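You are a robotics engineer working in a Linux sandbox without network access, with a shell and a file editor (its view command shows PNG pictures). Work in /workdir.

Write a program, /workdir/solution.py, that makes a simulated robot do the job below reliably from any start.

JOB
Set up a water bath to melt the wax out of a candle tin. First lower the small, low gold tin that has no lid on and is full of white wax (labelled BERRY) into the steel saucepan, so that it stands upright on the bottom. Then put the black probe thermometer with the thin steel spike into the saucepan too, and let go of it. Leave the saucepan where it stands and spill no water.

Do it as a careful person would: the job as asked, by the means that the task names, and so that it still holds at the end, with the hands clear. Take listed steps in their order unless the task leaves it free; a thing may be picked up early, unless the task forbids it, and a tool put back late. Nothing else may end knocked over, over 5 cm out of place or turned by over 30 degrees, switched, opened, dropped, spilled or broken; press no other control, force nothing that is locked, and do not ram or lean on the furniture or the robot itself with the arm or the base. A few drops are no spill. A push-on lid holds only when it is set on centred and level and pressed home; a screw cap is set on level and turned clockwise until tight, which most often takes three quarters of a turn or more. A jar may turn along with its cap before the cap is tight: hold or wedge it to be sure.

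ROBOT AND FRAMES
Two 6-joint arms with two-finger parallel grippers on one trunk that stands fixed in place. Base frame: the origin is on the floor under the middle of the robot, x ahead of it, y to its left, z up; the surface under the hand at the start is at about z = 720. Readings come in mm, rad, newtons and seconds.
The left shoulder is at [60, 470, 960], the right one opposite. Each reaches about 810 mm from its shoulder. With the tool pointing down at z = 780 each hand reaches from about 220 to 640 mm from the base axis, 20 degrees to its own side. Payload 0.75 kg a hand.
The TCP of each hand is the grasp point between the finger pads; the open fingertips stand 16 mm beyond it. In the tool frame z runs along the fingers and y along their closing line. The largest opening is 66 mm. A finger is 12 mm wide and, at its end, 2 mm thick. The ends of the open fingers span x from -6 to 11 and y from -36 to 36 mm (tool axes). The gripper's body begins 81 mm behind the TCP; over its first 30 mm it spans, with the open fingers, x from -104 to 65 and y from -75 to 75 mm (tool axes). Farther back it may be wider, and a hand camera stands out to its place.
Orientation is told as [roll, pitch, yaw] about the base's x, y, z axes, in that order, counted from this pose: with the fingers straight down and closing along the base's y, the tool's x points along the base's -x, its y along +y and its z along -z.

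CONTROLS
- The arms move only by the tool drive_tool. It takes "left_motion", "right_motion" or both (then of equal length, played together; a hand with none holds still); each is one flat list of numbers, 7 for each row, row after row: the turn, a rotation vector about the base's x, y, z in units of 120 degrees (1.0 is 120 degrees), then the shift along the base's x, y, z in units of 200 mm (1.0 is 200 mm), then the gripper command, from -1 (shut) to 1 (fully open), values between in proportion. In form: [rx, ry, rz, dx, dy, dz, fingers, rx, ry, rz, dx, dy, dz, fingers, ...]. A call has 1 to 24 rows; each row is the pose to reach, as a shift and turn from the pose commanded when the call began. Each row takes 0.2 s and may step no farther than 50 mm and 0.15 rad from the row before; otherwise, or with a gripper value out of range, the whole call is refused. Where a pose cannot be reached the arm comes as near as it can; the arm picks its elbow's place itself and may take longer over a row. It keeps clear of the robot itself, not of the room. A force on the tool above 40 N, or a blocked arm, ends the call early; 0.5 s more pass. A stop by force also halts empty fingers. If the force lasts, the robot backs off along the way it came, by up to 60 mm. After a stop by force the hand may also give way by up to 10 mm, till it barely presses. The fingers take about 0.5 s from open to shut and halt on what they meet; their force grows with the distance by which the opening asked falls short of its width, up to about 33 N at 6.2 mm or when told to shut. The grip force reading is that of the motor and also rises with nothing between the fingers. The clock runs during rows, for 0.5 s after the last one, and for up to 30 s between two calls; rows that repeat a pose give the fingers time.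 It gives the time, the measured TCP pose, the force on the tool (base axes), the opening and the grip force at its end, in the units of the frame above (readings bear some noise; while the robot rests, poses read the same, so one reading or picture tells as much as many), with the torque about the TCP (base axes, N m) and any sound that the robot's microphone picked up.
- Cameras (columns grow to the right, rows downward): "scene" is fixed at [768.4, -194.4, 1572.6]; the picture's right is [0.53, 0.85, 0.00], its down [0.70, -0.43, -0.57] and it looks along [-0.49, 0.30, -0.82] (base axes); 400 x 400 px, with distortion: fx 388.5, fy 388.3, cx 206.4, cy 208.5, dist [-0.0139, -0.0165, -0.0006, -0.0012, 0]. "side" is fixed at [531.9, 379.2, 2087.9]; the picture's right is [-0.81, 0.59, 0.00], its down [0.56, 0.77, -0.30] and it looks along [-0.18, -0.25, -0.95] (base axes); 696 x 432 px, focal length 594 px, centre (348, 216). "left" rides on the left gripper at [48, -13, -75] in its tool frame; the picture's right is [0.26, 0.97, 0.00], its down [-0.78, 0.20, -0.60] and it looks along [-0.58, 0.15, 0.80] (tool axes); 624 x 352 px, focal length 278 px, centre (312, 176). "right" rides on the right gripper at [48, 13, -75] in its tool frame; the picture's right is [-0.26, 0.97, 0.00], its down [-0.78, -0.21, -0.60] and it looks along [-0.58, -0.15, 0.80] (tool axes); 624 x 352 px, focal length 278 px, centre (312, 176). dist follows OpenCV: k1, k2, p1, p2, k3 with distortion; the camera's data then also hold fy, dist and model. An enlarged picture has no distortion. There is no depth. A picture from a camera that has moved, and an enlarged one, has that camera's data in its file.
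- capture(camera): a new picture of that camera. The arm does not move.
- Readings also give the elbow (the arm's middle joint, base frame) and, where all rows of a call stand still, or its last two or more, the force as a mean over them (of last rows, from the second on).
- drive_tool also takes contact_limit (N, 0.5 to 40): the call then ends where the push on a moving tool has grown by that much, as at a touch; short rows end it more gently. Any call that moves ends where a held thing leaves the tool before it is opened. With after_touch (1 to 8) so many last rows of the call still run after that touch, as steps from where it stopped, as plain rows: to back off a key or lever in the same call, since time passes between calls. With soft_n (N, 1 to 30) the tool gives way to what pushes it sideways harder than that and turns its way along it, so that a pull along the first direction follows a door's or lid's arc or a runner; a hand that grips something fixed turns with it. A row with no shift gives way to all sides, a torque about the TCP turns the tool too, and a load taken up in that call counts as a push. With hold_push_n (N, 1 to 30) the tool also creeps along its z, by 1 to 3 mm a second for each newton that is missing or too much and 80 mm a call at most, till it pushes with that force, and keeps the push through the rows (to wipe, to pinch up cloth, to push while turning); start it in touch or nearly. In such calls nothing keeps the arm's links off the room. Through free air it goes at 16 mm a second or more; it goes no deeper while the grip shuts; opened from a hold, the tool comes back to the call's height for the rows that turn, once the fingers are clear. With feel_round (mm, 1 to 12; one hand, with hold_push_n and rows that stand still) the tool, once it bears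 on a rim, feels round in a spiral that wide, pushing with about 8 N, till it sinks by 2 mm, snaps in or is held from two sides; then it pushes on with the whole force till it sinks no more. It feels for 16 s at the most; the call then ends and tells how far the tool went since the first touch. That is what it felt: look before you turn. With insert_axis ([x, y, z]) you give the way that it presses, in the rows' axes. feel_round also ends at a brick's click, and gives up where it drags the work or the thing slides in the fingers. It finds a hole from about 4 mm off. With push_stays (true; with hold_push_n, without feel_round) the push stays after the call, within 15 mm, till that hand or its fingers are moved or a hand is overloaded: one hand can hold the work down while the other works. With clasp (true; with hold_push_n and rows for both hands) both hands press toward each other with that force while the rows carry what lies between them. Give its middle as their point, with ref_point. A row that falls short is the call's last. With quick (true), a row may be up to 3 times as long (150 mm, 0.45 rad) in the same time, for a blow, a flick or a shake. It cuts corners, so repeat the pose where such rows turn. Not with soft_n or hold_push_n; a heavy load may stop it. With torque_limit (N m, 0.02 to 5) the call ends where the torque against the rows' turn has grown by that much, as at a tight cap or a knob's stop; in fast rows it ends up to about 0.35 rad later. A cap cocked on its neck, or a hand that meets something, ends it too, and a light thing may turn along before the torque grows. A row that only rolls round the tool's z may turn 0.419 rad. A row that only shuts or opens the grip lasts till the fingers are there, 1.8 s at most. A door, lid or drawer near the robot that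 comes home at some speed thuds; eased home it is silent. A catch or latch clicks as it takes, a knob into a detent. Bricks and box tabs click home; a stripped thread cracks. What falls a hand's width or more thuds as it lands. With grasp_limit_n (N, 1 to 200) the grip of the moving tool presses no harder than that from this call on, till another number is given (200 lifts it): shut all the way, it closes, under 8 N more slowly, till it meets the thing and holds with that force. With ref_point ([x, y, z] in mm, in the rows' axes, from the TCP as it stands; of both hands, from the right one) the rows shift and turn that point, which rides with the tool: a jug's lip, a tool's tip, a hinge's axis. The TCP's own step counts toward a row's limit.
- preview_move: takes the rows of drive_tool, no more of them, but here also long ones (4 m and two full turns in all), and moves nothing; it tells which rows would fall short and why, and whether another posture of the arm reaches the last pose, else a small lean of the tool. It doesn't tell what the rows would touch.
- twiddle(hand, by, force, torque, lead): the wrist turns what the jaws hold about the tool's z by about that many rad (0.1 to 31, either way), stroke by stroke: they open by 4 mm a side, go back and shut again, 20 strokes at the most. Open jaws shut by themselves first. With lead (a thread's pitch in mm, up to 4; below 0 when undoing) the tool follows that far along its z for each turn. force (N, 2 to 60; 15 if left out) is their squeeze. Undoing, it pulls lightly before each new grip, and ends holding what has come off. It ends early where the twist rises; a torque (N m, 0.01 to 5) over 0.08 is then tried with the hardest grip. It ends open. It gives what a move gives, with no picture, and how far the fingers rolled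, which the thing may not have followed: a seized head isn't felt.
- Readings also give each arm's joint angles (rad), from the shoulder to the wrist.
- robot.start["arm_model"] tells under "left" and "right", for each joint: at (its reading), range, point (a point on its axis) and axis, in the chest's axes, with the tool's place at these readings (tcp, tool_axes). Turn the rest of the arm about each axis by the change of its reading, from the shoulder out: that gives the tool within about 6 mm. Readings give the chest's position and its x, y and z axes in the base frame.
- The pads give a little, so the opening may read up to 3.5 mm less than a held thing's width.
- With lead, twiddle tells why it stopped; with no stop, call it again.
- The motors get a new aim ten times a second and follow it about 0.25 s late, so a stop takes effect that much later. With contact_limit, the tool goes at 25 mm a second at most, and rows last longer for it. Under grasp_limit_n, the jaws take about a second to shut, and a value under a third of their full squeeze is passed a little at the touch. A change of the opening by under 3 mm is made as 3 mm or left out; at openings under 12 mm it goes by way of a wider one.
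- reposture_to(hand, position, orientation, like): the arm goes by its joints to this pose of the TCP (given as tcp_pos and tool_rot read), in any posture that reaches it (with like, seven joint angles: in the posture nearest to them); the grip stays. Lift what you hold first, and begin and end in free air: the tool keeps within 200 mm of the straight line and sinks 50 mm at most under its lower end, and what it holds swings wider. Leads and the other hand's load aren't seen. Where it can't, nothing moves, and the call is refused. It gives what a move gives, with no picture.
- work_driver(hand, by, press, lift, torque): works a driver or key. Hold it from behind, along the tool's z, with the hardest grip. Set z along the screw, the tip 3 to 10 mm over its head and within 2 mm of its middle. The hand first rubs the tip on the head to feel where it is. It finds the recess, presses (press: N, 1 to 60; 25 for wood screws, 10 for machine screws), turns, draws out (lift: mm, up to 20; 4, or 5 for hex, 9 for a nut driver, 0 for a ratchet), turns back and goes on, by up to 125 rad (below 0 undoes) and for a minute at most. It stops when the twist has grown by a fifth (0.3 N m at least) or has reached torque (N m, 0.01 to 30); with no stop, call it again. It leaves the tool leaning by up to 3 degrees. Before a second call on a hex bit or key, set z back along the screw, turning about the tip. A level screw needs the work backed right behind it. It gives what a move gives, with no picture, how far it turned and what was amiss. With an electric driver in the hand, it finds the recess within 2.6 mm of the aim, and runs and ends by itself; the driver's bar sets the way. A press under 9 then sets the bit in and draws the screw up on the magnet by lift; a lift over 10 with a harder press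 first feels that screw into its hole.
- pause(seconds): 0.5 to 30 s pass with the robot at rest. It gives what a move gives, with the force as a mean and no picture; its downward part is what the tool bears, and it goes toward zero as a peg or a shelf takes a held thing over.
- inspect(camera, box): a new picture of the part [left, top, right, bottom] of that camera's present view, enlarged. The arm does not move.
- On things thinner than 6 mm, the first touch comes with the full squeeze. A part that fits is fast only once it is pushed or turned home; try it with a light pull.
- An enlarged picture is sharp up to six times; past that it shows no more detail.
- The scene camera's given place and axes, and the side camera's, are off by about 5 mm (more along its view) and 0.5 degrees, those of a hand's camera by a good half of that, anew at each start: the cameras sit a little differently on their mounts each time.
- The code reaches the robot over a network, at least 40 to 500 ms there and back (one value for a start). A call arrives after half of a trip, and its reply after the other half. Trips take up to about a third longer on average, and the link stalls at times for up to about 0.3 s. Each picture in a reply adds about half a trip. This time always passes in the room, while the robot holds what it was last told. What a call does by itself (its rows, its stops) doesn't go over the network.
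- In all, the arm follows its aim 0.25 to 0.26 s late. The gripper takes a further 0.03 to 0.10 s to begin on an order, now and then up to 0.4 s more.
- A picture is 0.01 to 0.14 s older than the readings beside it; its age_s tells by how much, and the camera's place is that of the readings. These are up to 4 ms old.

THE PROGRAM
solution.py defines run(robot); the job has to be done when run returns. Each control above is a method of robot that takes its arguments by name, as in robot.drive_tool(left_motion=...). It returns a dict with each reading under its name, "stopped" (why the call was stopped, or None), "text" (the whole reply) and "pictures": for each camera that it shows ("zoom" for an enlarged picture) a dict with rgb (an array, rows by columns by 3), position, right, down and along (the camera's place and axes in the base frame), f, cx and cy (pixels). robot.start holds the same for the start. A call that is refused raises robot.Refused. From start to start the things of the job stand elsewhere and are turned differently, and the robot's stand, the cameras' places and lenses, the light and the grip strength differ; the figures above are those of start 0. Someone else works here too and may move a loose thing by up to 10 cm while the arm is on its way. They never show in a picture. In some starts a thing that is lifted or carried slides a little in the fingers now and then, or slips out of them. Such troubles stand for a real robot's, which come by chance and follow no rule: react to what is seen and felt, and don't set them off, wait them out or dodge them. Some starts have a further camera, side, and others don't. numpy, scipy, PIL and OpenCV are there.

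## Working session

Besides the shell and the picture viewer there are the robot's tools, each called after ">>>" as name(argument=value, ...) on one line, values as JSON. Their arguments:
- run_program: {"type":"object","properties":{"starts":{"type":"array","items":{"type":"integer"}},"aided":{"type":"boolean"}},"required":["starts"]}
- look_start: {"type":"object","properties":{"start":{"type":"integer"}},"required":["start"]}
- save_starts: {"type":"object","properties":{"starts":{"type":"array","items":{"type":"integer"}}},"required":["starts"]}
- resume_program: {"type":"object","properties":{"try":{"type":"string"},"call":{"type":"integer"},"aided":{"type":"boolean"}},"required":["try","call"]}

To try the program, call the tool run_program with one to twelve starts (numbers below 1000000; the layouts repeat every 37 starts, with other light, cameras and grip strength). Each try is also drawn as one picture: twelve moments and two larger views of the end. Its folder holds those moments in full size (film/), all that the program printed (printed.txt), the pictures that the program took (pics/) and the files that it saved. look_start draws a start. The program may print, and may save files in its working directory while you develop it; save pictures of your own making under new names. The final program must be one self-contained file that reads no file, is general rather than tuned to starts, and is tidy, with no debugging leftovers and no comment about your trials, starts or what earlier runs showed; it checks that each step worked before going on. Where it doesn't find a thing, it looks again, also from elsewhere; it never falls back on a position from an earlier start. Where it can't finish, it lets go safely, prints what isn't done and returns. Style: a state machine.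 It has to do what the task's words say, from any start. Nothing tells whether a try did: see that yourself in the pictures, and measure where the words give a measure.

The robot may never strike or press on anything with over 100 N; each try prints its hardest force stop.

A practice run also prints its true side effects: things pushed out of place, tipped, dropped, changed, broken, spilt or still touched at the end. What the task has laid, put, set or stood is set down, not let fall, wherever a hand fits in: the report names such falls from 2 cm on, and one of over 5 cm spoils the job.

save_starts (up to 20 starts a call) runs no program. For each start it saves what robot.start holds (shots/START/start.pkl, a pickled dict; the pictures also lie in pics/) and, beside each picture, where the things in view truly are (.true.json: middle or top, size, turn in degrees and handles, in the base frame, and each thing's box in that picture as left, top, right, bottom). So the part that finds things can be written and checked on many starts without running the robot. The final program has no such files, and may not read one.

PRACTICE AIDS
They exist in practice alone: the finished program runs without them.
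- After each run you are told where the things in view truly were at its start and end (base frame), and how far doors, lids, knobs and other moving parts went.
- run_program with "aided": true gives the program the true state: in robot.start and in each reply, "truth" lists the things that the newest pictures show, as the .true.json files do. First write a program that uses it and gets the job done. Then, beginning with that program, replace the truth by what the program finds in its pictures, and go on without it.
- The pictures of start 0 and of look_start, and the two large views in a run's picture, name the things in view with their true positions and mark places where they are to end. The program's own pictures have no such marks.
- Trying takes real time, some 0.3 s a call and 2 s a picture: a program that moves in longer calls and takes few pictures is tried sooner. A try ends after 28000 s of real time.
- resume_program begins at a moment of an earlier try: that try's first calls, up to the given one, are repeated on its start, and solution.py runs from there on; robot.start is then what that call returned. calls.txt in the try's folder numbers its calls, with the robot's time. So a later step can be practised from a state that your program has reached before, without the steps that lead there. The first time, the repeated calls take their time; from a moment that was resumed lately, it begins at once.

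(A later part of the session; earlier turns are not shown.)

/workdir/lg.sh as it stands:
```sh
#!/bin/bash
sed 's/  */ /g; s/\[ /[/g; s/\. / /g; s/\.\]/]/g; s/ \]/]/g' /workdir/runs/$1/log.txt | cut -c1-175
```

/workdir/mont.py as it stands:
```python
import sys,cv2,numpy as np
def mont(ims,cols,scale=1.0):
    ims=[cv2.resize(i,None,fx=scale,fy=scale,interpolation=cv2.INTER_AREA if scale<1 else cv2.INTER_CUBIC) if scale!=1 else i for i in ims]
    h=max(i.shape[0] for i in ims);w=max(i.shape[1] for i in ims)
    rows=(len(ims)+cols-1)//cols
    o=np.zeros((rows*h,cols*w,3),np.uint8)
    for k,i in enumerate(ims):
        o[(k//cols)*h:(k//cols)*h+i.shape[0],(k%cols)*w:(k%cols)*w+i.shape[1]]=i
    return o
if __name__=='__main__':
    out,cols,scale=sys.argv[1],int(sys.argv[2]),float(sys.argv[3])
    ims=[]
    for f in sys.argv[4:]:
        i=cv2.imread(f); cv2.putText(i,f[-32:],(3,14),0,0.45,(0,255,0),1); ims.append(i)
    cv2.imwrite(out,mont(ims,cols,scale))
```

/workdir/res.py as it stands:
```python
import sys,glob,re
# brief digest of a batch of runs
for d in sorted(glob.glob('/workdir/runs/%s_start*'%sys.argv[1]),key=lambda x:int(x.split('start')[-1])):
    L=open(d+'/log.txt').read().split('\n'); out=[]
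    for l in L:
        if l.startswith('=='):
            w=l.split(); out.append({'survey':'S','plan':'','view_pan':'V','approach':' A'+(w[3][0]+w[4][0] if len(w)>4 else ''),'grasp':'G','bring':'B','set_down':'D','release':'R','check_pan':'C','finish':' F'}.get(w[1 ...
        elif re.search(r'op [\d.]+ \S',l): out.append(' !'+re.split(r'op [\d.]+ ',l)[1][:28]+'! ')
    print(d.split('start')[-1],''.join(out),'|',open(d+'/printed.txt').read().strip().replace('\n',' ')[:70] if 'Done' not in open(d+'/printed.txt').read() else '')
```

>>> run_program(starts=[86,94,95,96,97,74,75,76,77,78,79,80])

```text
start 86: the program ran to its end; ended at 167 s after 151 calls; force stops 0; side effects: none; picture: runs/015_start86/film.png
truly, at the start (base frame, mm): candle tin middle [381.0, -17.0, 738.0], turned 29.0 degrees; saucepan top [502.0, 281.0, 726.0], turned -178.0 degrees; probe thermometer middle [567.0, -79.0, 728.0], turned -53.0 degrees; saucepan middle [430.0, 278.0, 763.0], turned -178.0 degrees; tin lid middle [400.0, -250.0, 726.0], turned -90.0 degrees; crumpled tissue middle [605.0, 74.0, 729.0], its own corners [[578.0, 110.0, 726.0], [584.0, 47.0, 720.0], [632.0, 44.0, 720.0], [626.0, 99.0, 721.0]], 61% lying open; scale power button middle [707.0, -83.0, 744.0], slid to -0.0 (shut 0.0, open 1.0); scale tare button middle [710.0, -100.0, 744.0], slid to -0.0 (shut 0.0, open 1.0); scale light button middle [712.0, -117.0, 744.0], slid to -0.0 (shut 0.0, open 1.0)
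truly, at the end (base frame, mm): candle tin middle [487.0, 300.0, 744.0], turned 29.0 degrees; saucepan top [500.0, 282.0, 726.0], turned -178.0 degrees; probe thermometer middle [503.0, 265.0, 773.0], turned 38.0 degrees; saucepan middle [428.0, 279.0, 763.0], turned -178.0 degrees; thermometer power button middle [452.0, 230.0, 818.0], slid to -0.0 (shut 0.0, open 1.0); thermometer hold button middle [478.0, 250.0, 800.0], slid to -0.0 (shut 0.0, open 1.0); tin lid middle [400.0, -250.0, 726.0], turned -90.0 degrees; fresh tissue middle [579.0, -550.0, 721.0], its own corners [[531.0, -495.0, 721.0], [520.0, -594.0, 720.0], [623.0, -605.0, 720.0], [632.0, -505.0, 720.0]], 100% lying open
truly, parts that move: scale power button slides from 0 (shut) to 1 (open) mm: -0 at the start, -0 to -0 on the way, -0 at the end; scale tare button slides from 0 (shut) to 1 (open) mm: -0 at the start, -0 to -0 on the way, -0 at the end; scale light button slides from 0 (shut) to 1 (open) mm: -0 at the start, -0 to -0 on the way, -0 at the end; thermometer power button slides from 0 (shut) to 1 (open) mm: -0 at the start, -0 to -0 on the way, -0 at the end; thermometer hold button slides from 0 (shut) to 1 (open) mm: -0 at the start, -0 to -0 on the way, -0 at the end; lighter button slides from 0 (shut) to 4 (open) mm: -0 at the start, -0 to -0 on the way, -0 at the end; notebook cover turns from 0 (shut) to 178 (open) degrees: -0 at the start, -0 to -0 on the way, -0 at the end; gas knob turns from 0 (shut) to -120 (open) degrees: -0 at the start, -0 to -0 on the way, -0 at the end
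Done: the tin stands in the saucepan and the thermometer leans in it.
t167 surveys 2 approaches 4 grasps 3 search

start 94: the program ran to its end; ended at 283 s after 236 calls; force stops 0; side effects: none; picture: runs/015_start94/film.png
truly, at the start (base frame, mm): candle tin middle [550.0, -104.0, 738.0], turned 100.0 degrees; saucepan top [477.0, 73.0, 726.0], turned 175.0 degrees; probe thermometer middle [357.0, -125.0, 728.0], turned 161.0 degrees; saucepan middle [405.0, 79.0, 763.0], turned 175.0 degrees; thermometer hold button middle [393.0, -138.0, 738.0], slid to -0.0 (shut 0.0, open 1.0); tin lid middle [450.0, -300.0, 726.0], turned -90.0 degrees; crumpled tissue middle [655.0, 24.0, 729.0], its own corners [[628.0, 60.0, 726.0], [634.0, -3.0, 720.0], [682.0, -6.0, 720.0], [676.0, 49.0, 721.0]], 61% lying open
truly, at the end (base frame, mm): candle tin middle [466.0, 87.0, 744.0], turned 79.0 degrees; saucepan top [477.0, 73.0, 726.0], turned 175.0 degrees; probe thermometer middle [473.0, 56.0, 773.0], turned 11.0 degrees; saucepan middle [405.0, 79.0, 763.0], turned 175.0 degrees; tin lid middle [450.0, -300.0, 726.0], turned -90.0 degrees
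truly, parts that move: thermometer hold button slides from 0 (shut) to 1 (open) mm: -0 at the start, -0 to -0 on the way, -0 at the end; thermometer power button slides from 0 (shut) to 1 (open) mm: -0 at the start, -0 to -0 on the way, -0 at the end; scale power button slides from 0 (shut) to 1 (open) mm: -0 at the start, -0 to -0 on the way, -0 at the end; scale tare button slides from 0 (shut) to 1 (open) mm: -0 at the start, -0 to -0 on the way, -0 at the end; scale light button slides from 0 (shut) to 1 (open) mm: -0 at the start, -0 to -0 on the way, -0 at the end; notebook cover turns from 0 (shut) to 178 (open) degrees: -0 at the start, -0 to -0 on the way, -0 at the end; lighter button slides from 0 (shut) to 4 (open) mm: -0 at the start, -0 to -0 on the way, -0 at the end
Done: the tin stands in the saucepan and the thermometer leans in it.
t283 surveys 3 approaches 7 grasps 6 lost recover search lost recover search

start 95: the program ran to its end; ended at 437 s after 499 calls; force stops 0; side effects: none; picture: runs/015_start95/film.png
truly, at the start (base frame, mm): candle tin middle [401.0, -42.0, 738.0], turned 165.0 degrees; saucepan top [314.0, 120.0, 726.0], turned 92.0 degrees; probe thermometer middle [357.0, -145.0, 728.0], turned -156.0 degrees; saucepan middle [312.0, 192.0, 763.0], turned 92.0 degrees; thermometer hold button middle [392.0, -129.0, 738.0], slid to -0.0 (shut 0.0, open 1.0); tin lid middle [300.0, -300.0, 726.0], turned -90.0 degrees; crumpled tissue middle [505.0, 24.0, 729.0], its own corners [[478.0, 60.0, 726.0], [484.0, -3.0, 720.0], [532.0, -6.0, 720.0], [526.0, 49.0, 721.0]], 61% lying open; scale power button middle [607.0, -133.0, 744.0], slid to -0.0 (shut 0.0, open 1.0); scale tare button middle [609.0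, -150.0, 744.0], slid to -0.0 (shut 0.0, open 1.0); scale light button middle [612.0, -167.0, 744.0], slid to -0.0 (shut 0.0, open 1.0); lighter middle [594.0, 68.0, 726.0], turned -60.0 degrees; paper tissue middle [565.0, -287.0, 720.0], its own corners [[493.0, -274.0, 720.0], [547.0, -358.0, 720.0], [636.0, -301.0, 720.0], [583.0, -217.0, 720.0]], 100% lying open; notebook cover middle [538.0, -340.0, 726.0], turned to -0.0 degrees (shut 0.0, open 178.0); notebook middle [538.0, -340.0, 723.0], turned -76.0 degrees
truly, at the end (base frame, mm): candle tin middle [401.0, -42.0, 738.0], turned 165.0 degrees; saucepan top [314.0, 120.0, 726.0], turned 92.0 degrees; probe thermometer middle [357.0, -145.0, 728.0], turned -156.0 degrees; saucepan middle [312.0, 192.0, 763.0], turned 92.0 degrees; tin lid middle [300.0, -300.0, 726.0], turned -90.0 degrees; spoon middle [490.0, -485.0, 729.0], turned 6.0 degrees; fresh tissue middle [479.0, -600.0, 721.0], its own corners [[430.0, -545.0, 721.0], [420.0, -644.0, 720.0], [523.0, -655.0, 720.0], [532.0, -556.0, 720.0]], 100% lying open; notebook cover middle [538.0, -340.0, 726.0], turned to -0.0 degrees (shut 0.0, open 178.0); notebook middle [538.0, -340.0, 723.0], turned -76.0 degrees; paper tissue middle [565.0, -287.0, 720.0], its own corners [[493.0, -274.0, 720.0], [547.0, -358.0, 720.0], [636.0, -301.0, 720.0], [583.0, -217.0, 720.0]], 100% lying open; gas knob middle [493.0, 558.0, 644.0], turned to -0.0 degrees (shut 0.0, open -120.0)
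truly, parts that move: thermometer hold button slides from 0 (shut) to 1 (open) mm: -0 at the start, -0 to -0 on the way, -0 at the end; scale power button slides from 0 (shut) to 1 (open) mm: -0 at the start, -0 to -0 on the way, -0 at the end; scale tare button slides from 0 (shut) to 1 (open) mm: -0 at the start, -0 to -0 on the way, -0 at the end; scale light button slides from 0 (shut) to 1 (open) mm: -0 at the start, -0 to -0 on the way, -0 at the end; notebook cover turns from 0 (shut) to 178 (open) degrees: -0 at the start, -0 to -0 on the way, -0 at the end; thermometer power button slides from 0 (shut) to 1 (open) mm: -0 at the start, -0 to -0 on the way, -0 at the end; gas knob turns from 0 (shut) to -120 (open) degrees: -0 at the start, -0 to -0 on the way, -0 at the end
Not done: not seen to be in the saucepan: candle tin, thermometer
t437 surveys 55 approaches 55 grasps 0 search search search search search search search search search search search search search search search search search search search search search search search search search search search search search search search search search search search search search search search search search search search search search search search search search search search search search search search

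start 96: the program ran to its end; ended at 144 s after 129 calls; force stops 0; side effects: none; picture: runs/015_start96/film.png
truly, at the start (base frame, mm): candle tin middle [475.0, 34.0, 738.0], turned 33.0 degrees; saucepan top [458.0, 219.0, 726.0], turned 87.0 degrees; probe thermometer middle [278.0, -90.0, 728.0], turned -170.0 degrees; saucepan middle [461.0, 291.0, 763.0], turned 87.0 degrees; tin lid middle [400.0, -250.0, 726.0], turned -90.0 degrees
truly, at the end (base frame, mm): candle tin middle [485.0, 207.0, 744.0], turned 35.0 degrees; saucepan top [458.0, 219.0, 726.0], turned 87.0 degrees; probe thermometer middle [444.0, 218.0, 773.0], turned 63.0 degrees; saucepan middle [461.0, 291.0, 763.0], turned 87.0 degrees; thermometer hold button middle [432.0, 191.0, 800.0], slid to -0.0 (shut 0.0, open 1.0); thermometer power button middle [417.0, 162.0, 818.0], slid to -0.0 (shut 0.0, open 1.0); tin lid middle [400.0, -250.0, 726.0], turned -90.0 degrees; fresh tissue middle [579.0, -550.0, 721.0], its own corners [[530.0, -495.0, 721.0], [520.0, -594.0, 720.0], [623.0, -605.0, 720.0], [632.0, -506.0, 720.0]], 100% lying open
truly, parts that move: thermometer hold button slides from 0 (shut) to 1 (open) mm: -0 at the start, -0 to -0 on the way, -0 at the end; thermometer power button slides from 0 (shut) to 1 (open) mm: -0 at the start, -0 to -0 on the way, -0 at the end; scale power button slides from 0 (shut) to 1 (open) mm: -0 at the start, -0 to -0 on the way, -0 at the end; scale tare button slides from 0 (shut) to 1 (open) mm: -0 at the start, -0 to -0 on the way, -0 at the end; scale light button slides from 0 (shut) to 1 (open) mm: -0 at the start, -0 to -0 on the way, -0 at the end; notebook cover turns from 0 (shut) to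 178 (open) degrees: -0 at the start, -0 to -0 on the way, -0 at the end
Done: the tin stands in the saucepan and the thermometer leans in it.
t144 surveys 1 approaches 3 grasps 3

start 97: the program ran to its end; ended at 89 s after 88 calls; force stops 0; side effects: none; picture: runs/015_start97/film.png
truly, at the start (base frame, mm): candle tin middle [473.0, -138.0, 738.0], turned 73.0 degrees; saucepan top [372.0, 61.0, 726.0], turned 80.0 degrees; probe thermometer middle [279.0, -114.0, 728.0], turned -170.0 degrees; saucepan middle [384.0, 132.0, 763.0], turned 80.0 degrees; crumpled tissue middle [555.0, 24.0, 729.0], its own corners [[528.0, 60.0, 726.0], [534.0, -3.0, 720.0], [582.0, -6.0, 720.0], [576.0, 49.0, 721.0]], 61% lying open; tin lid middle [350.0, -300.0, 726.0], turned -90.0 degrees; lighter middle [644.0, 68.0, 726.0], turned -60.0 degrees
truly, at the end (base frame, mm): candle tin middle [356.0, 39.0, 744.0], turned 86.0 degrees; saucepan top [369.0, 58.0, 726.0], turned 82.0 degrees; probe thermometer middle [377.0, 66.0, 773.0], turned 171.0 degrees; saucepan middle [379.0, 129.0, 763.0], turned 82.0 degrees; tin lid middle [350.0, -300.0, 726.0], turned -90.0 degrees; fresh tissue middle [529.0, -600.0, 721.0], its own corners [[480.0, -545.0, 721.0], [470.0, -644.0, 720.0], [573.0, -655.0, 720.0], [582.0, -556.0, 720.0]], 100% lying open; spoon middle [540.0, -485.0, 729.0], turned 6.0 degrees
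truly, parts that move: thermometer power button slides from 0 (shut) to 1 (open) mm: -0 at the start, -0 to -0 on the way, -0 at the end; thermometer hold button slides from 0 (shut) to 1 (open) mm: -0 at the start, -0 to -0 on the way, -0 at the end; scale power button slides from 0 (shut) to 1 (open) mm: -0 at the start, -0 to -0 on the way, -0 at the end; scale tare button slides from 0 (shut) to 1 (open) mm: -0 at the start, -0 to -0 on the way, -0 at the end; scale light button slides from 0 (shut) to 1 (open) mm: -0 at the start, -0 to -0 on the way, -0 at the end; notebook cover turns from 0 (shut) to 178 (open) degrees: -0 at the start, -0 to -0 on the way, -0 at the end
Done: the tin stands in the saucepan and the thermometer leans in it.
t89 surveys 1 approaches 2 grasps 2

start 74: the program ran to its end; ended at 288 s after 269 calls; force stops 0; side effects: none; picture: runs/015_start74/film.png
truly, at the start (base frame, mm): candle tin middle [517.0, -96.0, 738.0], turned 122.0 degrees; saucepan top [457.0, 323.0, 726.0], turned -163.0 degrees; probe thermometer middle [280.0, -33.0, 728.0], turned 118.0 degrees; saucepan middle [388.0, 302.0, 763.0], turned -163.0 degrees; thermometer power button middle [315.0, -100.0, 738.0], slid to -0.0 (shut 0.0, open 1.0); tin lid middle [400.0, -250.0, 726.0], turned -90.0 degrees; crumpled tissue middle [605.0, 74.0, 729.0], its own corners [[578.0, 110.0, 726.0], [584.0, 47.0, 720.0], [632.0, 44.0, 720.0], [626.0, 99.0, 721.0]], 61% lying open; scale power button middle [707.0, -83.0, 744.0], slid to -0.0 (shut 0.0, open 1.0); scale tare button middle [710.0, -100.0, 744.0], slid to -0.0 (shut 0.0, open 1.0); scale light button middle [712.0, -117.0, 744.0], slid to -0.0 (shut 0.0, open 1.0)
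truly, at the end (base frame, mm): candle tin middle [447.0, 352.0, 744.0], turned 165.0 degrees; saucepan top [463.0, 324.0, 726.0], turned -162.0 degrees; probe thermometer middle [462.0, 309.0, 773.0], turned 23.0 degrees; saucepan middle [395.0, 302.0, 763.0], turned -162.0 degrees; thermometer power button middle [404.0, 286.0, 818.0], slid to -0.0 (shut 0.0, open 1.0); thermometer hold button middle [434.0, 299.0, 800.0], slid to -0.0 (shut 0.0, open 1.0); tin lid middle [400.0, -250.0, 726.0], turned -90.0 degrees; fresh tissue middle [579.0, -550.0, 721.0], its own corners [[530.0, -495.0, 721.0], [520.0, -594.0, 720.0], [623.0, -605.0, 720.0], [632.0, -506.0, 720.0]], 100% lying open
truly, parts that move: thermometer power button slides from 0 (shut) to 1 (open) mm: -0 at the start, -0 to -0 on the way, -0 at the end; scale power button slides from 0 (shut) to 1 (open) mm: -0 at the start, -0 to -0 on the way, -0 at the end; scale tare button slides from 0 (shut) to 1 (open) mm: -0 at the start, -0 to -0 on the way, -0 at the end; scale light button slides from 0 (shut) to 1 (open) mm: -0 at the start, -0 to -0 on the way, -0 at the end; thermometer hold button slides from 0 (shut) to 1 (open) mm: -0 at the start, -0 to -0 on the way, -0 at the end; notebook cover turns from 0 (shut) to 178 (open) degrees: -0 at the start, -0 to -0 on the way, -0 at the end; lighter button slides from 0 (shut) to 4 (open) mm: -0 at the start, -0 to -0 on the way, -0 at the end; gas knob turns from 0 (shut) to -120 (open) degrees: -0 at the start, -0 to -0 on the way, -0 at the end
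Done: the tin stands in the saucepan and the thermometer leans in it.
t288 surveys 3 approaches 7 grasps 7 lost search lost search put_back

start 75: the program ran to its end; ended at 185 s after 157 calls; force stops 0; side effects: none; picture: runs/015_start75/film.png
truly, at the start (base frame, mm): candle tin middle [544.0, -89.0, 738.0], turned 4.0 degrees; saucepan top [449.0, 273.0, 726.0], turned 178.0 degrees; probe thermometer middle [355.0, -199.0, 728.0], turned -159.0 degrees; saucepan middle [377.0, 276.0, 763.0], turned 178.0 degrees; tin lid middle [400.0, -300.0, 726.0], turned -90.0 degrees; crumpled tissue middle [605.0, 24.0, 729.0], its own corners [[578.0, 60.0, 726.0], [584.0, -3.0, 720.0], [632.0, -6.0, 720.0], [626.0, 49.0, 721.0]], 61% lying open
truly, at the end (base frame, mm): candle tin middle [432.0, 303.0, 744.0], turned -24.0 degrees; saucepan top [449.0, 273.0, 726.0], turned 178.0 degrees; probe thermometer middle [448.0, 260.0, 773.0], turned 27.0 degrees; saucepan middle [377.0, 275.0, 763.0], turned 178.0 degrees; thermometer power button middle [392.0, 235.0, 818.0], slid to -0.0 (shut 0.0, open 1.0); thermometer hold button middle [421.0, 249.0, 800.0], slid to -0.0 (shut 0.0, open 1.0); tin lid middle [400.0, -300.0, 726.0], turned -90.0 degrees
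truly, parts that move: thermometer hold button slides from 0 (shut) to 1 (open) mm: -0 at the start, -0 to -0 on the way, -0 at the end; thermometer power button slides from 0 (shut) to 1 (open) mm: -0 at the start, -0 to -0 on the way, -0 at the end; scale power button slides from 0 (shut) to 1 (open) mm: -0 at the start, -0 to -0 on the way, -0 at the end; scale tare button slides from 0 (shut) to 1 (open) mm: -0 at the start, -0 to -0 on the way, -0 at the end; scale light button slides from 0 (shut) to 1 (open) mm: -0 at the start, -0 to -0 on the way, -0 at the end; notebook cover turns from 0 (shut) to 178 (open) degrees: -0 at the start, -0 to -0 on the way, -0 at the end; gas knob turns from 0 (shut) to -120 (open) degrees: -0 at the start, -0 to -0 on the way, -0 at the end
Done: the tin stands in the saucepan and the thermometer leans in it.
t185 surveys 1 approaches 4 grasps 4

start 76: the program ran to its end; ended at 235 s after 177 calls; force stops 0; side effects: none; picture: runs/015_start76/film.png
truly, at the start (base frame, mm): candle tin middle [513.0, -129.0, 738.0], turned -128.0 degrees; saucepan top [391.0, 134.0, 726.0], turned -152.0 degrees; probe thermometer middle [356.0, -133.0, 728.0], turned -164.0 degrees; saucepan middle [327.0, 100.0, 763.0], turned -152.0 degrees; tin lid middle [350.0, -350.0, 726.0], turned -90.0 degrees; spoon middle [540.0, -535.0, 729.0], turned 6.0 degrees; notebook cover middle [588.0, -390.0, 726.0], turned to -0.0 degrees (shut 0.0, open 178.0); notebook middle [588.0, -390.0, 723.0], turned -75.0 degrees; fresh tissue middle [529.0, -650.0, 721.0], its own corners [[481.0, -595.0, 721.0], [470.0, -694.0, 720.0], [573.0, -705.0, 720.0], [582.0, -605.0, 720.0]], 100% lying open; paper tissue middle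 [615.0, -337.0, 720.0], its own corners [[543.0, -323.0, 720.0], [597.0, -408.0, 720.0], [687.0, -351.0, 720.0], [633.0, -266.0, 720.0]], 100% lying open; tin lid middle [695.0, -650.0, 769.0], turned -50.0 degrees; tin lid middle [745.0, -565.0, 769.0], turned -90.0 degrees
truly, at the end (base frame, mm): candle tin middle [374.0, 160.0, 744.0], turned -54.0 degrees; saucepan top [391.0, 134.0, 726.0], turned -152.0 degrees; probe thermometer middle [402.0, 134.0, 773.0], turned -131.0 degrees; saucepan middle [327.0, 100.0, 763.0], turned -152.0 degrees; tin lid middle [350.0, -350.0, 726.0], turned -90.0 degrees; spoon middle [540.0, -535.0, 729.0], turned 6.0 degrees; notebook cover middle [588.0, -390.0, 726.0], turned to -0.0 degrees (shut 0.0, open 178.0); fresh tissue middle [529.0, -650.0, 721.0], its own corners [[481.0, -595.0, 721.0], [470.0, -694.0, 720.0], [573.0, -705.0, 720.0], [582.0, -605.0, 720.0]], 100% lying open; notebook middle [588.0, -390.0, 723.0], turned -75.0 degrees
truly, parts that move: notebook cover turns from 0 (shut) to 178 (open) degrees: -0 at the start, -0 to -0 on the way, -0 at the end; thermometer hold button slides from 0 (shut) to 1 (open) mm: -0 at the start, -0 to -0 on the way, -0 at the end; thermometer power button slides from 0 (shut) to 1 (open) mm: -0 at the start, -0 to -0 on the way, -0 at the end; scale power button slides from 0 (shut) to 1 (open) mm: -0 at the start, -0 to -0 on the way, -0 at the end; scale tare button slides from 0 (shut) to 1 (open) mm: -0 at the start, -0 to -0 on the way, -0 at the end; scale light button slides from 0 (shut) to 1 (open) mm: -0 at the start, -0 to -0 on the way, -0 at the end; lighter button slides from 0 (shut) to 4 (open) mm: -0 at the start, -0 to -0 on the way, -0 at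 the end; gas knob turns from 0 (shut) to -120 (open) degrees: -0 at the start, -0 to -0 on the way, -0 at the end
Done: the tin stands in the saucepan and the thermometer leans in it.
t235 surveys 2 approaches 5 grasps 5 lost search

start 77: the program ran to its end; ended at 231 s after 244 calls; force stops 0; side effects: none; picture: runs/015_start77/film.png
truly, at the start (base frame, mm): candle tin middle [447.0, -35.0, 738.0], turned -28.0 degrees; saucepan top [418.0, 333.0, 726.0], turned -127.0 degrees; probe thermometer middle [502.0, -255.0, 728.0], turned -88.0 degrees; saucepan middle [375.0, 275.0, 763.0], turned -127.0 degrees; tin lid middle [400.0, -250.0, 726.0], turned -90.0 degrees; crumpled tissue middle [605.0, 74.0, 729.0], its own corners [[578.0, 110.0, 726.0], [584.0, 47.0, 720.0], [632.0, 44.0, 720.0], [626.0, 99.0, 721.0]], 61% lying open; scale power button middle [707.0, -83.0, 744.0], slid to -0.0 (shut 0.0, open 1.0); scale tare button middle [710.0, -100.0, 744.0], slid to -0.0 (shut 0.0, open 1.0); scale light button middle [712.0, -117.0, 744.0], slid to -0.0 (shut 0.0, open 1.0); black pen middle [752.0, 260.0, 725.0], turned 111.0 degrees
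truly, at the end (base frame, mm): candle tin middle [400.0, 359.0, 744.0], turned -64.0 degrees; saucepan top [418.0, 333.0, 726.0], turned -126.0 degrees; probe thermometer middle [415.0, 315.0, 773.0], turned 17.0 degrees; saucepan middle [375.0, 275.0, 763.0], turned -126.0 degrees; thermometer power button middle [356.0, 297.0, 819.0], slid to -0.0 (shut 0.0, open 1.0); thermometer hold button middle [387.0, 307.0, 801.0], slid to -0.0 (shut 0.0, open 1.0); tin lid middle [400.0, -250.0, 726.0], turned -90.0 degrees; fresh tissue middle [579.0, -550.0, 721.0], its own corners [[530.0, -495.0, 721.0], [520.0, -594.0, 720.0], [623.0, -605.0, 720.0], [632.0, -506.0, 720.0]], 100% lying open
truly, parts that move: scale power button slides from 0 (shut) to 1 (open) mm: -0 at the start, -0 to -0 on the way, -0 at the end; scale tare button slides from 0 (shut) to 1 (open) mm: -0 at the start, -0 to -0 on the way, -0 at the end; scale light button slides from 0 (shut) to 1 (open) mm: -0 at the start, -0 to -0 on the way, -0 at the end; thermometer power button slides from 0 (shut) to 1 (open) mm: -0 at the start, -0 to -0 on the way, -0 at the end; thermometer hold button slides from 0 (shut) to 1 (open) mm: -0 at the start, -0 to -0 on the way, -0 at the end; notebook cover turns from 0 (shut) to 178 (open) degrees: -0 at the start, -0 to -0 on the way, -0 at the end; lighter button slides from 0 (shut) to 4 (open) mm: -0 at the start, -0 to -0 on the way, -0 at the end; gas knob turns from 0 (shut) to -120 (open) degrees: -0 at the start, -0 to -0 on the way, -0 at the end
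Done: the tin stands in the saucepan and the thermometer leans in it.
t231 surveys 2 approaches 7 grasps 7 lost search put_back put_back

start 78: the program ran to its end; ended at 186 s after 155 calls; force stops 0; side effects: none; picture: runs/015_start78/film.png
truly, at the start (base frame, mm): candle tin middle [367.0, -125.0, 738.0], turned 133.0 degrees; saucepan top [405.0, 134.0, 726.0], turned -9.0 degrees; probe thermometer middle [510.0, -141.0, 728.0], turned 101.0 degrees; saucepan middle [476.0, 123.0, 763.0], turned -9.0 degrees; tin lid middle [450.0, -400.0, 726.0], turned -90.0 degrees
truly, at the end (base frame, mm): candle tin middle [415.0, 159.0, 744.0], turned -139.0 degrees; saucepan top [405.0, 134.0, 726.0], turned -9.0 degrees; probe thermometer middle [391.0, 126.0, 773.0], turned -31.0 degrees; saucepan middle [476.0, 123.0, 763.0], turned -9.0 degrees; tin lid middle [450.0, -400.0, 726.0], turned -90.0 degrees; thermometer power button middle [339.0, 158.0, 819.0], slid to -0.0 (shut 0.0, open 1.0); thermometer hold button middle [367.0, 142.0, 800.0], slid to -0.0 (shut 0.0, open 1.0)
truly, parts that move: thermometer hold button slides from 0 (shut) to 1 (open) mm: -0 at the start, -0 to -0 on the way, -0 at the end; thermometer power button slides from 0 (shut) to 1 (open) mm: -0 at the start, -0 to -0 on the way, -0 at the end; scale power button slides from 0 (shut) to 1 (open) mm: -0 at the start, -0 to -0 on the way, -0 at the end; scale tare button slides from 0 (shut) to 1 (open) mm: -0 at the start, -0 to -0 on the way, -0 at the end; scale light button slides from 0 (shut) to 1 (open) mm: -0 at the start, -0 to -0 on the way, -0 at the end; lighter button slides from 0 (shut) to 4 (open) mm: -0 at the start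, -0 to -0 on the way, -0 at the end; notebook cover turns from 0 (shut) to 178 (open) degrees: -0 at the start, -0 to -0 on the way, -0 at the end
Done: the tin stands in the saucepan and the thermometer leans in it.
t186 surveys 1 approaches 4 grasps 4

start 79: the program ran to its end; ended at 218 s after 217 calls; force stops 0; side effects: none; picture: runs/015_start79/film.png
truly, at the start (base frame, mm): candle tin middle [396.0, -67.0, 738.0], turned -159.0 degrees; saucepan top [374.0, 153.0, 726.0], turned 94.0 degrees; probe thermometer middle [374.0, -192.0, 728.0], turned -17.0 degrees; saucepan middle [370.0, 225.0, 763.0], turned 94.0 degrees; thermometer power button middle [302.0, -170.0, 738.0], slid to -0.0 (shut 0.0, open 1.0); tin lid middle [350.0, -300.0, 726.0], turned -90.0 degrees; crumpled tissue middle [555.0, 24.0, 729.0], its own corners [[528.0, 60.0, 726.0], [534.0, -3.0, 720.0], [582.0, -6.0, 720.0], [576.0, 49.0, 721.0]], 61% lying open; scale power button middle [657.0, -133.0, 744.0], slid to -0.0 (shut 0.0, open 1.0); scale tare button middle [659.0, -150.0, 744.0], slid to -0.0 (shut 0.0, open 1.0); scale light button middle [662.0, -167.0, 744.0], slid to -0.0 (shut 0.0, open 1.0); lighter middle [644.0, 68.0, 726.0], turned -60.0 degrees; paper tissue middle [615.0, -287.0, 720.0], its own corners [[543.0, -274.0, 720.0], [597.0, -358.0, 720.0], [686.0, -301.0, 720.0], [633.0, -217.0, 720.0]], 100% lying open; notebook cover middle [588.0, -340.0, 726.0], turned to -0.0 degrees (shut 0.0, open 178.0); notebook middle [588.0, -340.0, 723.0], turned -76.0 degrees
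truly, at the end (base frame, mm): candle tin middle [372.0, 179.0, 744.0], turned -138.0 degrees; saucepan top [374.0, 153.0, 726.0], turned 94.0 degrees; probe thermometer middle [364.0, 135.0, 774.0], turned -3.0 degrees; saucepan middle [370.0, 225.0, 763.0], turned 94.0 degrees; tin lid middle [350.0, -300.0, 726.0], turned -90.0 degrees; thermometer power button middle [303.0, 139.0, 819.0], slid to -0.0 (shut 0.0, open 1.0); thermometer hold button middle [335.0, 137.0, 801.0], slid to -0.0 (shut 0.0, open 1.0); spoon middle [540.0, -485.0, 729.0], turned 6.0 degrees; fresh tissue middle [529.0, -600.0, 721.0], its own corners [[480.0, -545.0, 721.0], [470.0, -644.0, 720.0], [573.0, -655.0, 720.0], [582.0, -556.0, 720.0]], 100% lying open
truly, parts that move: thermometer power button slides from 0 (shut) to 1 (open) mm: -0 at the start, -0 to -0 on the way, -0 at the end; scale power button slides from 0 (shut) to 1 (open) mm: -0 at the start, -0 to -0 on the way, -0 at the end; scale tare button slides from 0 (shut) to 1 (open) mm: -0 at the start, -0 to -0 on the way, -0 at the end; scale light button slides from 0 (shut) to 1 (open) mm: -0 at the start, -0 to -0 on the way, -0 at the end; notebook cover turns from 0 (shut) to 178 (open) degrees: -0 at the start, -0 to -0 on the way, -0 at the end; thermometer hold button slides from 0 (shut) to 1 (open) mm: -0 at the start, -0 to -0 on the way, -0 at the end; lighter button slides from 0 (shut) to 4 (open) mm: -0 at the start, -0 to -0 on the way, -0 at the end
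Done: the tin stands in the saucepan and the thermometer leans in it.
t218 surveys 3 approaches 7 grasps 6 lost search lost search

start 80: the program ran to its end; ended at 174 s after 165 calls; force stops 0; side effects: none; picture: runs/015_start80/film.png
truly, at the start (base frame, mm): candle tin middle [270.0, -78.0, 738.0], turned -107.0 degrees; saucepan top [409.0, 102.0, 726.0], turned 165.0 degrees; probe thermometer middle [352.0, -270.0, 728.0], turned -4.0 degrees; saucepan middle [339.0, 121.0, 763.0], turned 165.0 degrees; tin lid middle [350.0, -350.0, 726.0], turned -90.0 degrees; spoon middle [540.0, -535.0, 729.0], turned 6.0 degrees; notebook cover middle [588.0, -390.0, 726.0], turned to -0.0 degrees (shut 0.0, open 178.0); notebook middle [588.0, -390.0, 723.0], turned -75.0 degrees; crumpled tissue middle [555.0, -26.0, 729.0], its own corners [[528.0, 10.0, 726.0], [534.0, -53.0, 720.0], [582.0, -56.0, 720.0], [576.0, -1.0, 721.0]], 61% lying open; fresh tissue middle [529.0, -650.0, 721.0], its own corners [[481.0, -595.0, 721.0], [470.0, -694.0, 720.0], [573.0, -705.0, 720.0], [582.0, -605.0, 720.0]], 100% lying open; paper tissue middle [615.0, -337.0, 720.0], its own corners [[543.0, -323.0, 720.0], [597.0, -408.0, 720.0], [687.0, -351.0, 720.0], [633.0, -266.0, 720.0]], 100% lying open; lighter middle [644.0, 18.0, 726.0], turned -60.0 degrees; tin lid middle [695.0, -650.0, 769.0], turned -50.0 degrees; tin lid middle [745.0, -565.0, 769.0], turned -90.0 degrees
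truly, at the end (base frame, mm): candle tin middle [379.0, 104.0, 744.0], turned -167.0 degrees; saucepan top [409.0, 102.0, 726.0], turned 165.0 degrees; probe thermometer middle [416.0, 109.0, 773.0], turned -91.0 degrees; saucepan middle [339.0, 121.0, 763.0], turned 165.0 degrees; tin lid middle [350.0, -350.0, 726.0], turned -90.0 degrees; thermometer power button middle [416.0, 171.0, 817.0], slid to -0.0 (shut 0.0, open 1.0); thermometer hold button middle [416.0, 139.0, 800.0], slid to -0.0 (shut 0.0, open 1.0); spoon middle [540.0, -535.0, 729.0], turned 6.0 degrees; notebook cover middle [588.0, -390.0, 726.0], turned to -0.0 degrees (shut 0.0, open 178.0); notebook middle [588.0, -390.0, 723.0], turned -75.0 degrees; fresh tissue middle [529.0, -650.0, 721.0], its own corners [[481.0, -595.0, 721.0], [470.0, -694.0, 720.0], [573.0, -705.0, 720.0], [582.0, -605.0, 720.0]], 100% lying open
truly, parts that move: notebook cover turns from 0 (shut) to 178 (open) degrees: -0 at the start, -0 to -0 on the way, -0 at the end; thermometer hold button slides from 0 (shut) to 1 (open) mm: -0 at the start, -0 to -0 on the way, -0 at the end; thermometer power button slides from 0 (shut) to 1 (open) mm: -0 at the start, -0 to -0 on the way, -0 at the end; scale power button slides from 0 (shut) to 1 (open) mm: -0 at the start, -0 to -0 on the way, -0 at the end; scale tare button slides from 0 (shut) to 1 (open) mm: -0 at the start, -0 to -0 on the way, -0 at the end; scale light button slides from 0 (shut) to 1 (open) mm: -0 at the start, -0 to -0 on the way, -0 at the end; lighter button slides from 0 (shut) to 4 (open) mm: -0 at the start, -0 to -0 on the way, -0 at the end
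Done: the tin stands in the saucepan and the thermometer leans in it.
t174 surveys 2 approaches 5 grasps 4 search
```

```bash
cd /workdir && python3 res.py 015 | cut -c1-250; ./lg.sh 015_start95 | head -70
```

```text
74 S ArcG !stopped in row 2 (right hand!  <lost> <search>S ArcGBDRV AlcGB !stopped in row 4 (left hand)!  <lost> <search>S AlcGBDRC ArtGBDR AltGBDBDBDB <put_back>R AltGBDRC F | 
75 S ArcGBDRV AlcGBDRC ArtGBDR AltGBDRC F | 
76 S ArcGBDRV AlcGBDRC ArtGB !stopped in row 4 (right hand!  <lost> <search>S ArtGBDR AltGBDRC F | 
77 S ArcGBDRV AlcG !stopped in row 2 (left hand)!  <lost> <search>S AlcG <put_back> !stopped in row 1 (left hand)! R AlcG <put_back>R AlcGBDRC ArtGBDR AltGBDRC F | 
78 S ArcGBDRV AlcGBDRC ArtGBDR AltGBDRC F | 
79 S Arc ArcGBDRV AlcG !stopped in row 2 (left hand)!  <lost> <search>S AlcGB !stopped in row 3 (left hand)!  <lost> <search>S AlcGBDRC ArtGBDR AltGBDRC F | 
80 S Arc <search>S ArcGBDRV AlcGBDRC ArtGBDR AltGBDRC F | 
86 S <search>SV Alc AlcGBDRC ArtGBDR AltGBDRC F | 
94 S Arc ArcGBDRV AlcGBDRC ArtGBDR AltG !stopped in row 1 (left hand)!  <lost> <recover> <search>S AltG !stopped in row 1 (left hand)!  <lost> <recover> <search>S AltGBDRC F | 
95 S Arc <search>S Arc <search>S Arc <search>S Arc <search>S Arc <search>S Arc <search>S Arc <search>S Arc <search>S Arc <search>S Arc <search>S Arc <search>S Arc <search>S Arc <search>S Arc <search>S Arc <search>S Arc <search>S Arc <search>S Arc <se
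96 SV AlcGBDRC ArtGBDR AltGBDRC F | 
97 SV ArcGBDRC ArtGBDRC F | 
== survey t0
 fit o004 sauce ok sup 0.74 seen 1.00 [317.3 122.2 720] d [-0.7 -3.8 0] n [0 0] yaw 0
 fit o005 candl ok sup 0.79 seen 1.00 [307.3 -298.5 720] d [-0.2 -0 0] n [0 0] yaw 0
 fit o006 therm ok sup 0.95 seen 1.00 [408.6 -120.3 720] d [-1.4 -0.3 0] n [0 0] yaw -156
== plan t0
 l t6 cmd [-23.6 325.7 -20] [-0.6 -0.4 0.1] got [-21.6 323.9 -17.7] [-1.3 0.4 0] at [302 468.3 1032.3] F [13 -1 6] op 65.9 
== approach t6 right candle tin cost 6.2 src [307.3 -298.5 720] hold [3 0 25.8] [0 0 0] place [280 -40 720] 90 skew [0 0 0]
 r t8 cmd [-41 -178.4 -171.8] [0.6 -0.4 29.8] got [-42.1 -178.1 -169.7] [1.3 0.9 29.8] at [287.2 -309.2 887.1] F [9 8 -2] op 65.9 
 r t9 cmd [1.1 -0.3 -31.3] [-0.3 -1.4 -0] got [3.8 -0.2 -25.1] [0.7 -2.7 -0.1] at [291 -309.4 862] F [2 0 6] op 65.9 
 fit o008 candl NO sup 0.05 seen 1.00 [308 -299.8 715.7] d [0.7 -1.3 -4.3] n [0 0] yaw 30
 fit o008 candl NO sup 0.00 seen 0.15 [439.3 -414 720] d [0 0 0] n [0 0] yaw 0
 fit o008 candl NO sup 0.08 seen 0.25 [428.1 -369.1 722.6] d [5.2 1.4 2.6] n [0 0] yaw 0
== search t9 right candle tin cost 6.2 src [307.3 -298.5 720] hold [3 0 25.8] [0 0 0] place [280 -40 720] 90 skew [0 0 0]
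 r t10 cmd [0 0 23] [0 0 0] got [-6 -3.5 12.6] [-0.9 1.3 -0.1] at [285 -312.9 874.6] F [0 -1 -9] op 65.9 
 r t11 cmd [6 3.5 10.4] [0.9 -1.3 0.1] got [5.7 3.7 10.6] [0.6 -1.1 0] at [290.7 -309.2 885.2] F [0 1 -9] op 65.9 
 r t13 cmd [9.3 -160.7 144.8] [-0.3 1.3 -29.8] got [12.7 -156.2 147.5] [-0.1 0.9 -29.2] at [303.4 -465.4 1032.7] F [1 1 -7] op 65.9 
== survey t13 right candle tin cost 6.2 src [307.3 -298.5 720] hold [3 0 25.8] [0 0 0] place [280 -40 720] 90 skew [0 0 0]
 fit o010 candl ok sup 0.76 seen 1.00 [307.3 -298.6 720] d [-1.7 -0.1 0] n [0 0] yaw 0
== plan t13 right candle tin cost 6.2 src [307.3 -298.5 720] hold [3 0 25.8] [0 0 0] place [280 -40 720] 90 skew [0 0 0]
== approach t13 right candle tin cost 6.2 src [307.3 -298.6 720] hold [3 0 25.8] [0 0 0] place [280 -40 720] 90 skew [0 0 0]
 r t16 cmd [-15.1 155.8 -147.7] [-0.3 0.3 29.4] got [-14.5 152.2 -138.3] [0.1 -1 28.6] at [288.9 -313.2 894.4] F [1 0 6] op 65.9 
 r t17 cmd [-0.6 3.6 -38.6] [-0.7 1.2 0.7] got [-1.5 3.8 -39.8] [-0.6 1 1] at [287.4 -309.4 854.6] F [0 -1 6] op 65.9 
 fit o012 candl NO sup 0.10 seen 1.00 [307.8 -299 705.2] d [0.5 -0.4 -14.8] n [0 0] yaw 30
 fit o012 candl NO sup 0.00 seen 0.13 [422.8 -370.6 720] d [0 0 0] n [0 0] yaw 0
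 fit o012 candl NO sup 0.00 seen 0.11 [433.3 -414.1 720] d [0 0 0] n [0 0] yaw 0
== search t17 right candle tin cost 6.2 src [307.3 -298.6 720] hold [3 0 25.8] [0 0 0] place [280 -40 720] 90 skew [0 0 0]
 r t18 cmd [0 0 30.4] [0 0 0] got [-4.4 -2.3 19.8] [-1 1.3 0.1] at [283 -311.7 874.4] F [0 -1 -10] op 65.9 
 r t18 cmd [4.4 2.3 10.6] [1 -1.3 -0.1] got [4.2 2.8 10.8] [0.9 -1.3 0.1] at [287.2 -308.9 885.2] F [0 0 -10] op 65.9 
 r t20 cmd [12.8 -161 144.8] [0 0.1 -30.4] got [18.7 -157.2 145.3] [0.2 0.2 -30.2] at [305.9 -466.1 1030.5] F [1 2 -8] op 65.9 
== survey t20 right candle tin cost 6.2 src [307.3 -298.6 720] hold [3 0 25.8] [0 0 0] place [280 -40 720] 90 skew [0 0 0]
 fit o014 candl ok sup 0.77 seen 1.00 [307.3 -298.6 720] d [-1.7 -0.1 0] n [0 0] yaw 0
== plan t20 right candle tin cost 6.2 src [307.3 -298.6 720] hold [3 0 25.8] [0 0 0] place [280 -40 720] 90 skew [0 0 0]
== approach t20 right candle tin cost 6.2 src [307.3 -298.6 720] hold [3 0 25.8] [0 0 0] place [280 -40 720] 90 skew [0 0 0]
 r t23 cmd [-17.6 156.5 -145.5] [-0.2 -0 29.8] got [-18.4 154.4 -134.7] [0.4 -1.6 29.1] at [287.5 -311.7 895.8] F [3 0 6] op 65.9 
 r t24 cmd [0.8 2.1 -40] [-0.9 1.3 0.7] got [1.4 2.3 -41.3] [-0.7 1.3 0.6] at [288.9 -309.4 854.5] F [2 0 6] op 65.9 
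 fit o016 candl NO sup 0.07 seen 1.00 [309.5 -297.7 705.1] d [2.2 0.8 -14.9] n [0 0] yaw 30
 fit o016 candl NO sup 0.20 seen 0.17 [429.8 -369 722.7] d [5.5 1.6 2.7] n [0 0] yaw 0
 fit o016 candl NO sup 0.00 seen 0.11 [433.3 -414.1 720] d [0 0 0] n [0 0] yaw 0
== search t24 right candle tin cost 6.2 src [307.3 -298.6 720] hold [3 0 25.8] [0 0 0] place [280 -40 720] 90 skew [0 0 0]
 r t25 cmd [0 0 30.5] [0 0 0] got [-4 -1.4 19.8] [-1.1 1.5 0.3] at [284.9 -310.8 874.3] F [1 -1 -9] op 65.9 
 r t26 cmd [4 1.4 10.7] [1.1 -1.5 -0.3] got [2.8 2.5 12.6] [1 -1.4 -0] at [287.7 -308.3 886.9] F [0 1 -8] op 65.9 
 r t28 cmd [12.3 -161.6 143.1] [-0.1 -0 -30.2] got [16 -158.8 143.6] [-0.1 -0.3 -30] at [303.7 -467.1 1030.5] F [1 0 -7] op 65.9 
== survey t28 right candle tin cost 6.2 src [307.3 -298.6 720] hold [3 0 25.8] [0 0 0] place [280 -40 720] 90 skew [0 0 0]
 fit o018 candl ok sup 0.74 seen 1.00 [307.4 -298.6 720] d [-1.6 -0.1 0] n [0 0] yaw 0
== plan t28 right candle tin cost 6.2 src [307.3 -298.6 720] hold [3 0 25.8] [0 0 0] place [280 -40 720] 90 skew [0 0 0]
== approach t28 right candle tin cost 6.2 src [307.4 -298.6 720] hold [3 0 25.8] [0 0 0] place [280 -40 720] 90 skew [0 0 0]
 r t31 cmd [-15.4 157.5 -145.5] [-0.1 0.2 29.8] got [-14.5 154.4 -135.5] [0.3 -1.2 29.2] at [289.2 -312.7 895] F [2 -1 5] op 65.9 
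 r t32 cmd [-0.9 3.1 -39.2] [-0.7 1.3 0.6] got [0 4.6 -39.4] [-0.5 1.2 0.6] at [289.2 -308.1 855.6] F [2 0 6] op 65.9 
 fit o020 candl NO sup 0.09 seen 1.00 [310.6 -297.4 705.9] d [3.2 1.2 -14.1] n [0 0] yaw 30
 fit o020 candl NO sup 0.18 seen 0.23 [412.7 -366.6 717.8] d [-5.6 1 -2.2] n [0 0] yaw 0
 fit o020 candl NO sup 0.00 seen 0.08 [436.4 -414.1 720] d [0 0 0] n [0 0] yaw 0
== search t32 right candle tin cost 6.2 src [307.4 -298.6 720] hold [3 0 25.8] [0 0 0] place [280 -40 720] 90 skew [0 0 0]
 r t33 cmd [0 0 29.4] [0 0 0] got [-5.5 -3.4 17.7] [-1.1 1.5 0.1] at [283.7 -311.5 873.3] F [0 -1 -9] op 65.9 
 r t34 cmd [5.5 3.4 11.7] [1.1 -1.5 -0.1] got [5.3 4.3 12.3] [1.1 -1.4 0.1] at [289 -307.2 885.6] F [1 1 -10] op 65.9 
 r t36 cmd [11 -162.7 144.4] [-0.1 0.1 -30.1] got [15.9 -157.2 144.1] [0.3 -0.2 -29.8] at [304.9 -464.4 1029.7] F [1 1 -7] op 65.9 
== survey t36 right candle tin cost 6.2 src [307.4 -298.6 720] hold [3 0 25.8] [0 0 0] place [280 -40 720] 90 skew [0 0 0]
 fit o022 candl ok sup 0.74 seen 1.00 [307.3 -298.6 720] d [-1.7 -0.1 0] n [0 0] yaw 0
== plan t36 right candle tin cost 6.2 src [307.4 -298.6 720] hold [3 0 25.8] [0 0 0] place [280 -40 720] 90 skew [0 0 0]
== approach t36 right candle tin cost 6.2 src [307.3 -298.6 720] hold [3 0 25.8] [0 0 0] place [280 -40 720] 90 skew [0 0 0]
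 r t39 cmd [-16.6 154.8 -144.7] [-0.4 0.3 29.7] got [-13.6 150.1 -133.6] [-0.1 -1.3 28.9] at [291.3 -314.3 896.1] F [1 0 6] op 65.9 
 r t40 cmd [-3 4.7 -40.3] [-0.7 1.5 0.8] got [-3.5 5.4 -39.1] [-0.7 1.1 1.3] at [287.8 -308.9 857] F [2 0 6] op 65.9 
 fit o024 candl NO sup 0.07 seen 1.00 [309.2 -298.4 708.1] d [1.9 0.2 -11.9] n [0 0] yaw 30
 fit o024 candl NO sup 0.01 seen 0.06 [420.1 -372.3 720.3] d [0.2 -3.2 0.3] n [0 0] yaw 0
 fit o024 candl NO sup 0.00 seen 0.11 [436.3 -414.1 720] d [0 0 0] n [0 0] yaw 0
== search t40 right candle tin cost 6.2 src [307.3 -298.6 720] hold [3 0 25.8] [0 0 0] place [280 -40 720] 90 skew [0 0 0]
 r t41 cmd [0 0 28] [0 0 0] got [-5.2 -1.7 15.3] [-1.1 1.4 0.1] at [282.6 -310.6 872.3] F [1 0 -10] op 65.9 
 r t42 cmd [5.2 1.7 12.7] [1.1 -1.4 -0.1] got [4.5 3.3 13.3] [0.8 -1 -0] at [287.1 -307.3 885.6] F [-1 1 -9] op 65.9 
 r t44 cmd [12.9 -162.6 144.4] [0.2 -0.2 -30.6] got [14.5 -160.4 146.1] [0.6 -0.6 -30.7] at [301.6 -467.7 1031.7] F [1 1 -8] op 65.9 
== survey t44 right candle tin cost 6.2 src [307.3 -298.6 720] hold [3 0 25.8] [0 0 0] place [280 -40 720] 90 skew [0 0 0]
 fit o026 candl ok sup 0.76 seen 1.00 [307.3 -298.6 720] d [-1.7 -0.1 0] n [0 0] yaw 0
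```

```bash
cd /workdir && ls runs/015_start95 | head -20; cd runs/015_start95 && python3 ../../mont.py /workdir/v/m.png 3 0.8 o003.jpg o005.jpg o008.jpg o009.jpg o010.jpg
```

```text
calls.txt
film
film.png
log.txt
o001.jpg
o002.jpg
o003.jpg
o004.jpg
o005.jpg
o006.jpg
o007.jpg
o008.jpg
o009.jpg
o010.jpg
o011.jpg
o012.jpg
o013.jpg
o014.jpg
o015.jpg
o016.jpg
```

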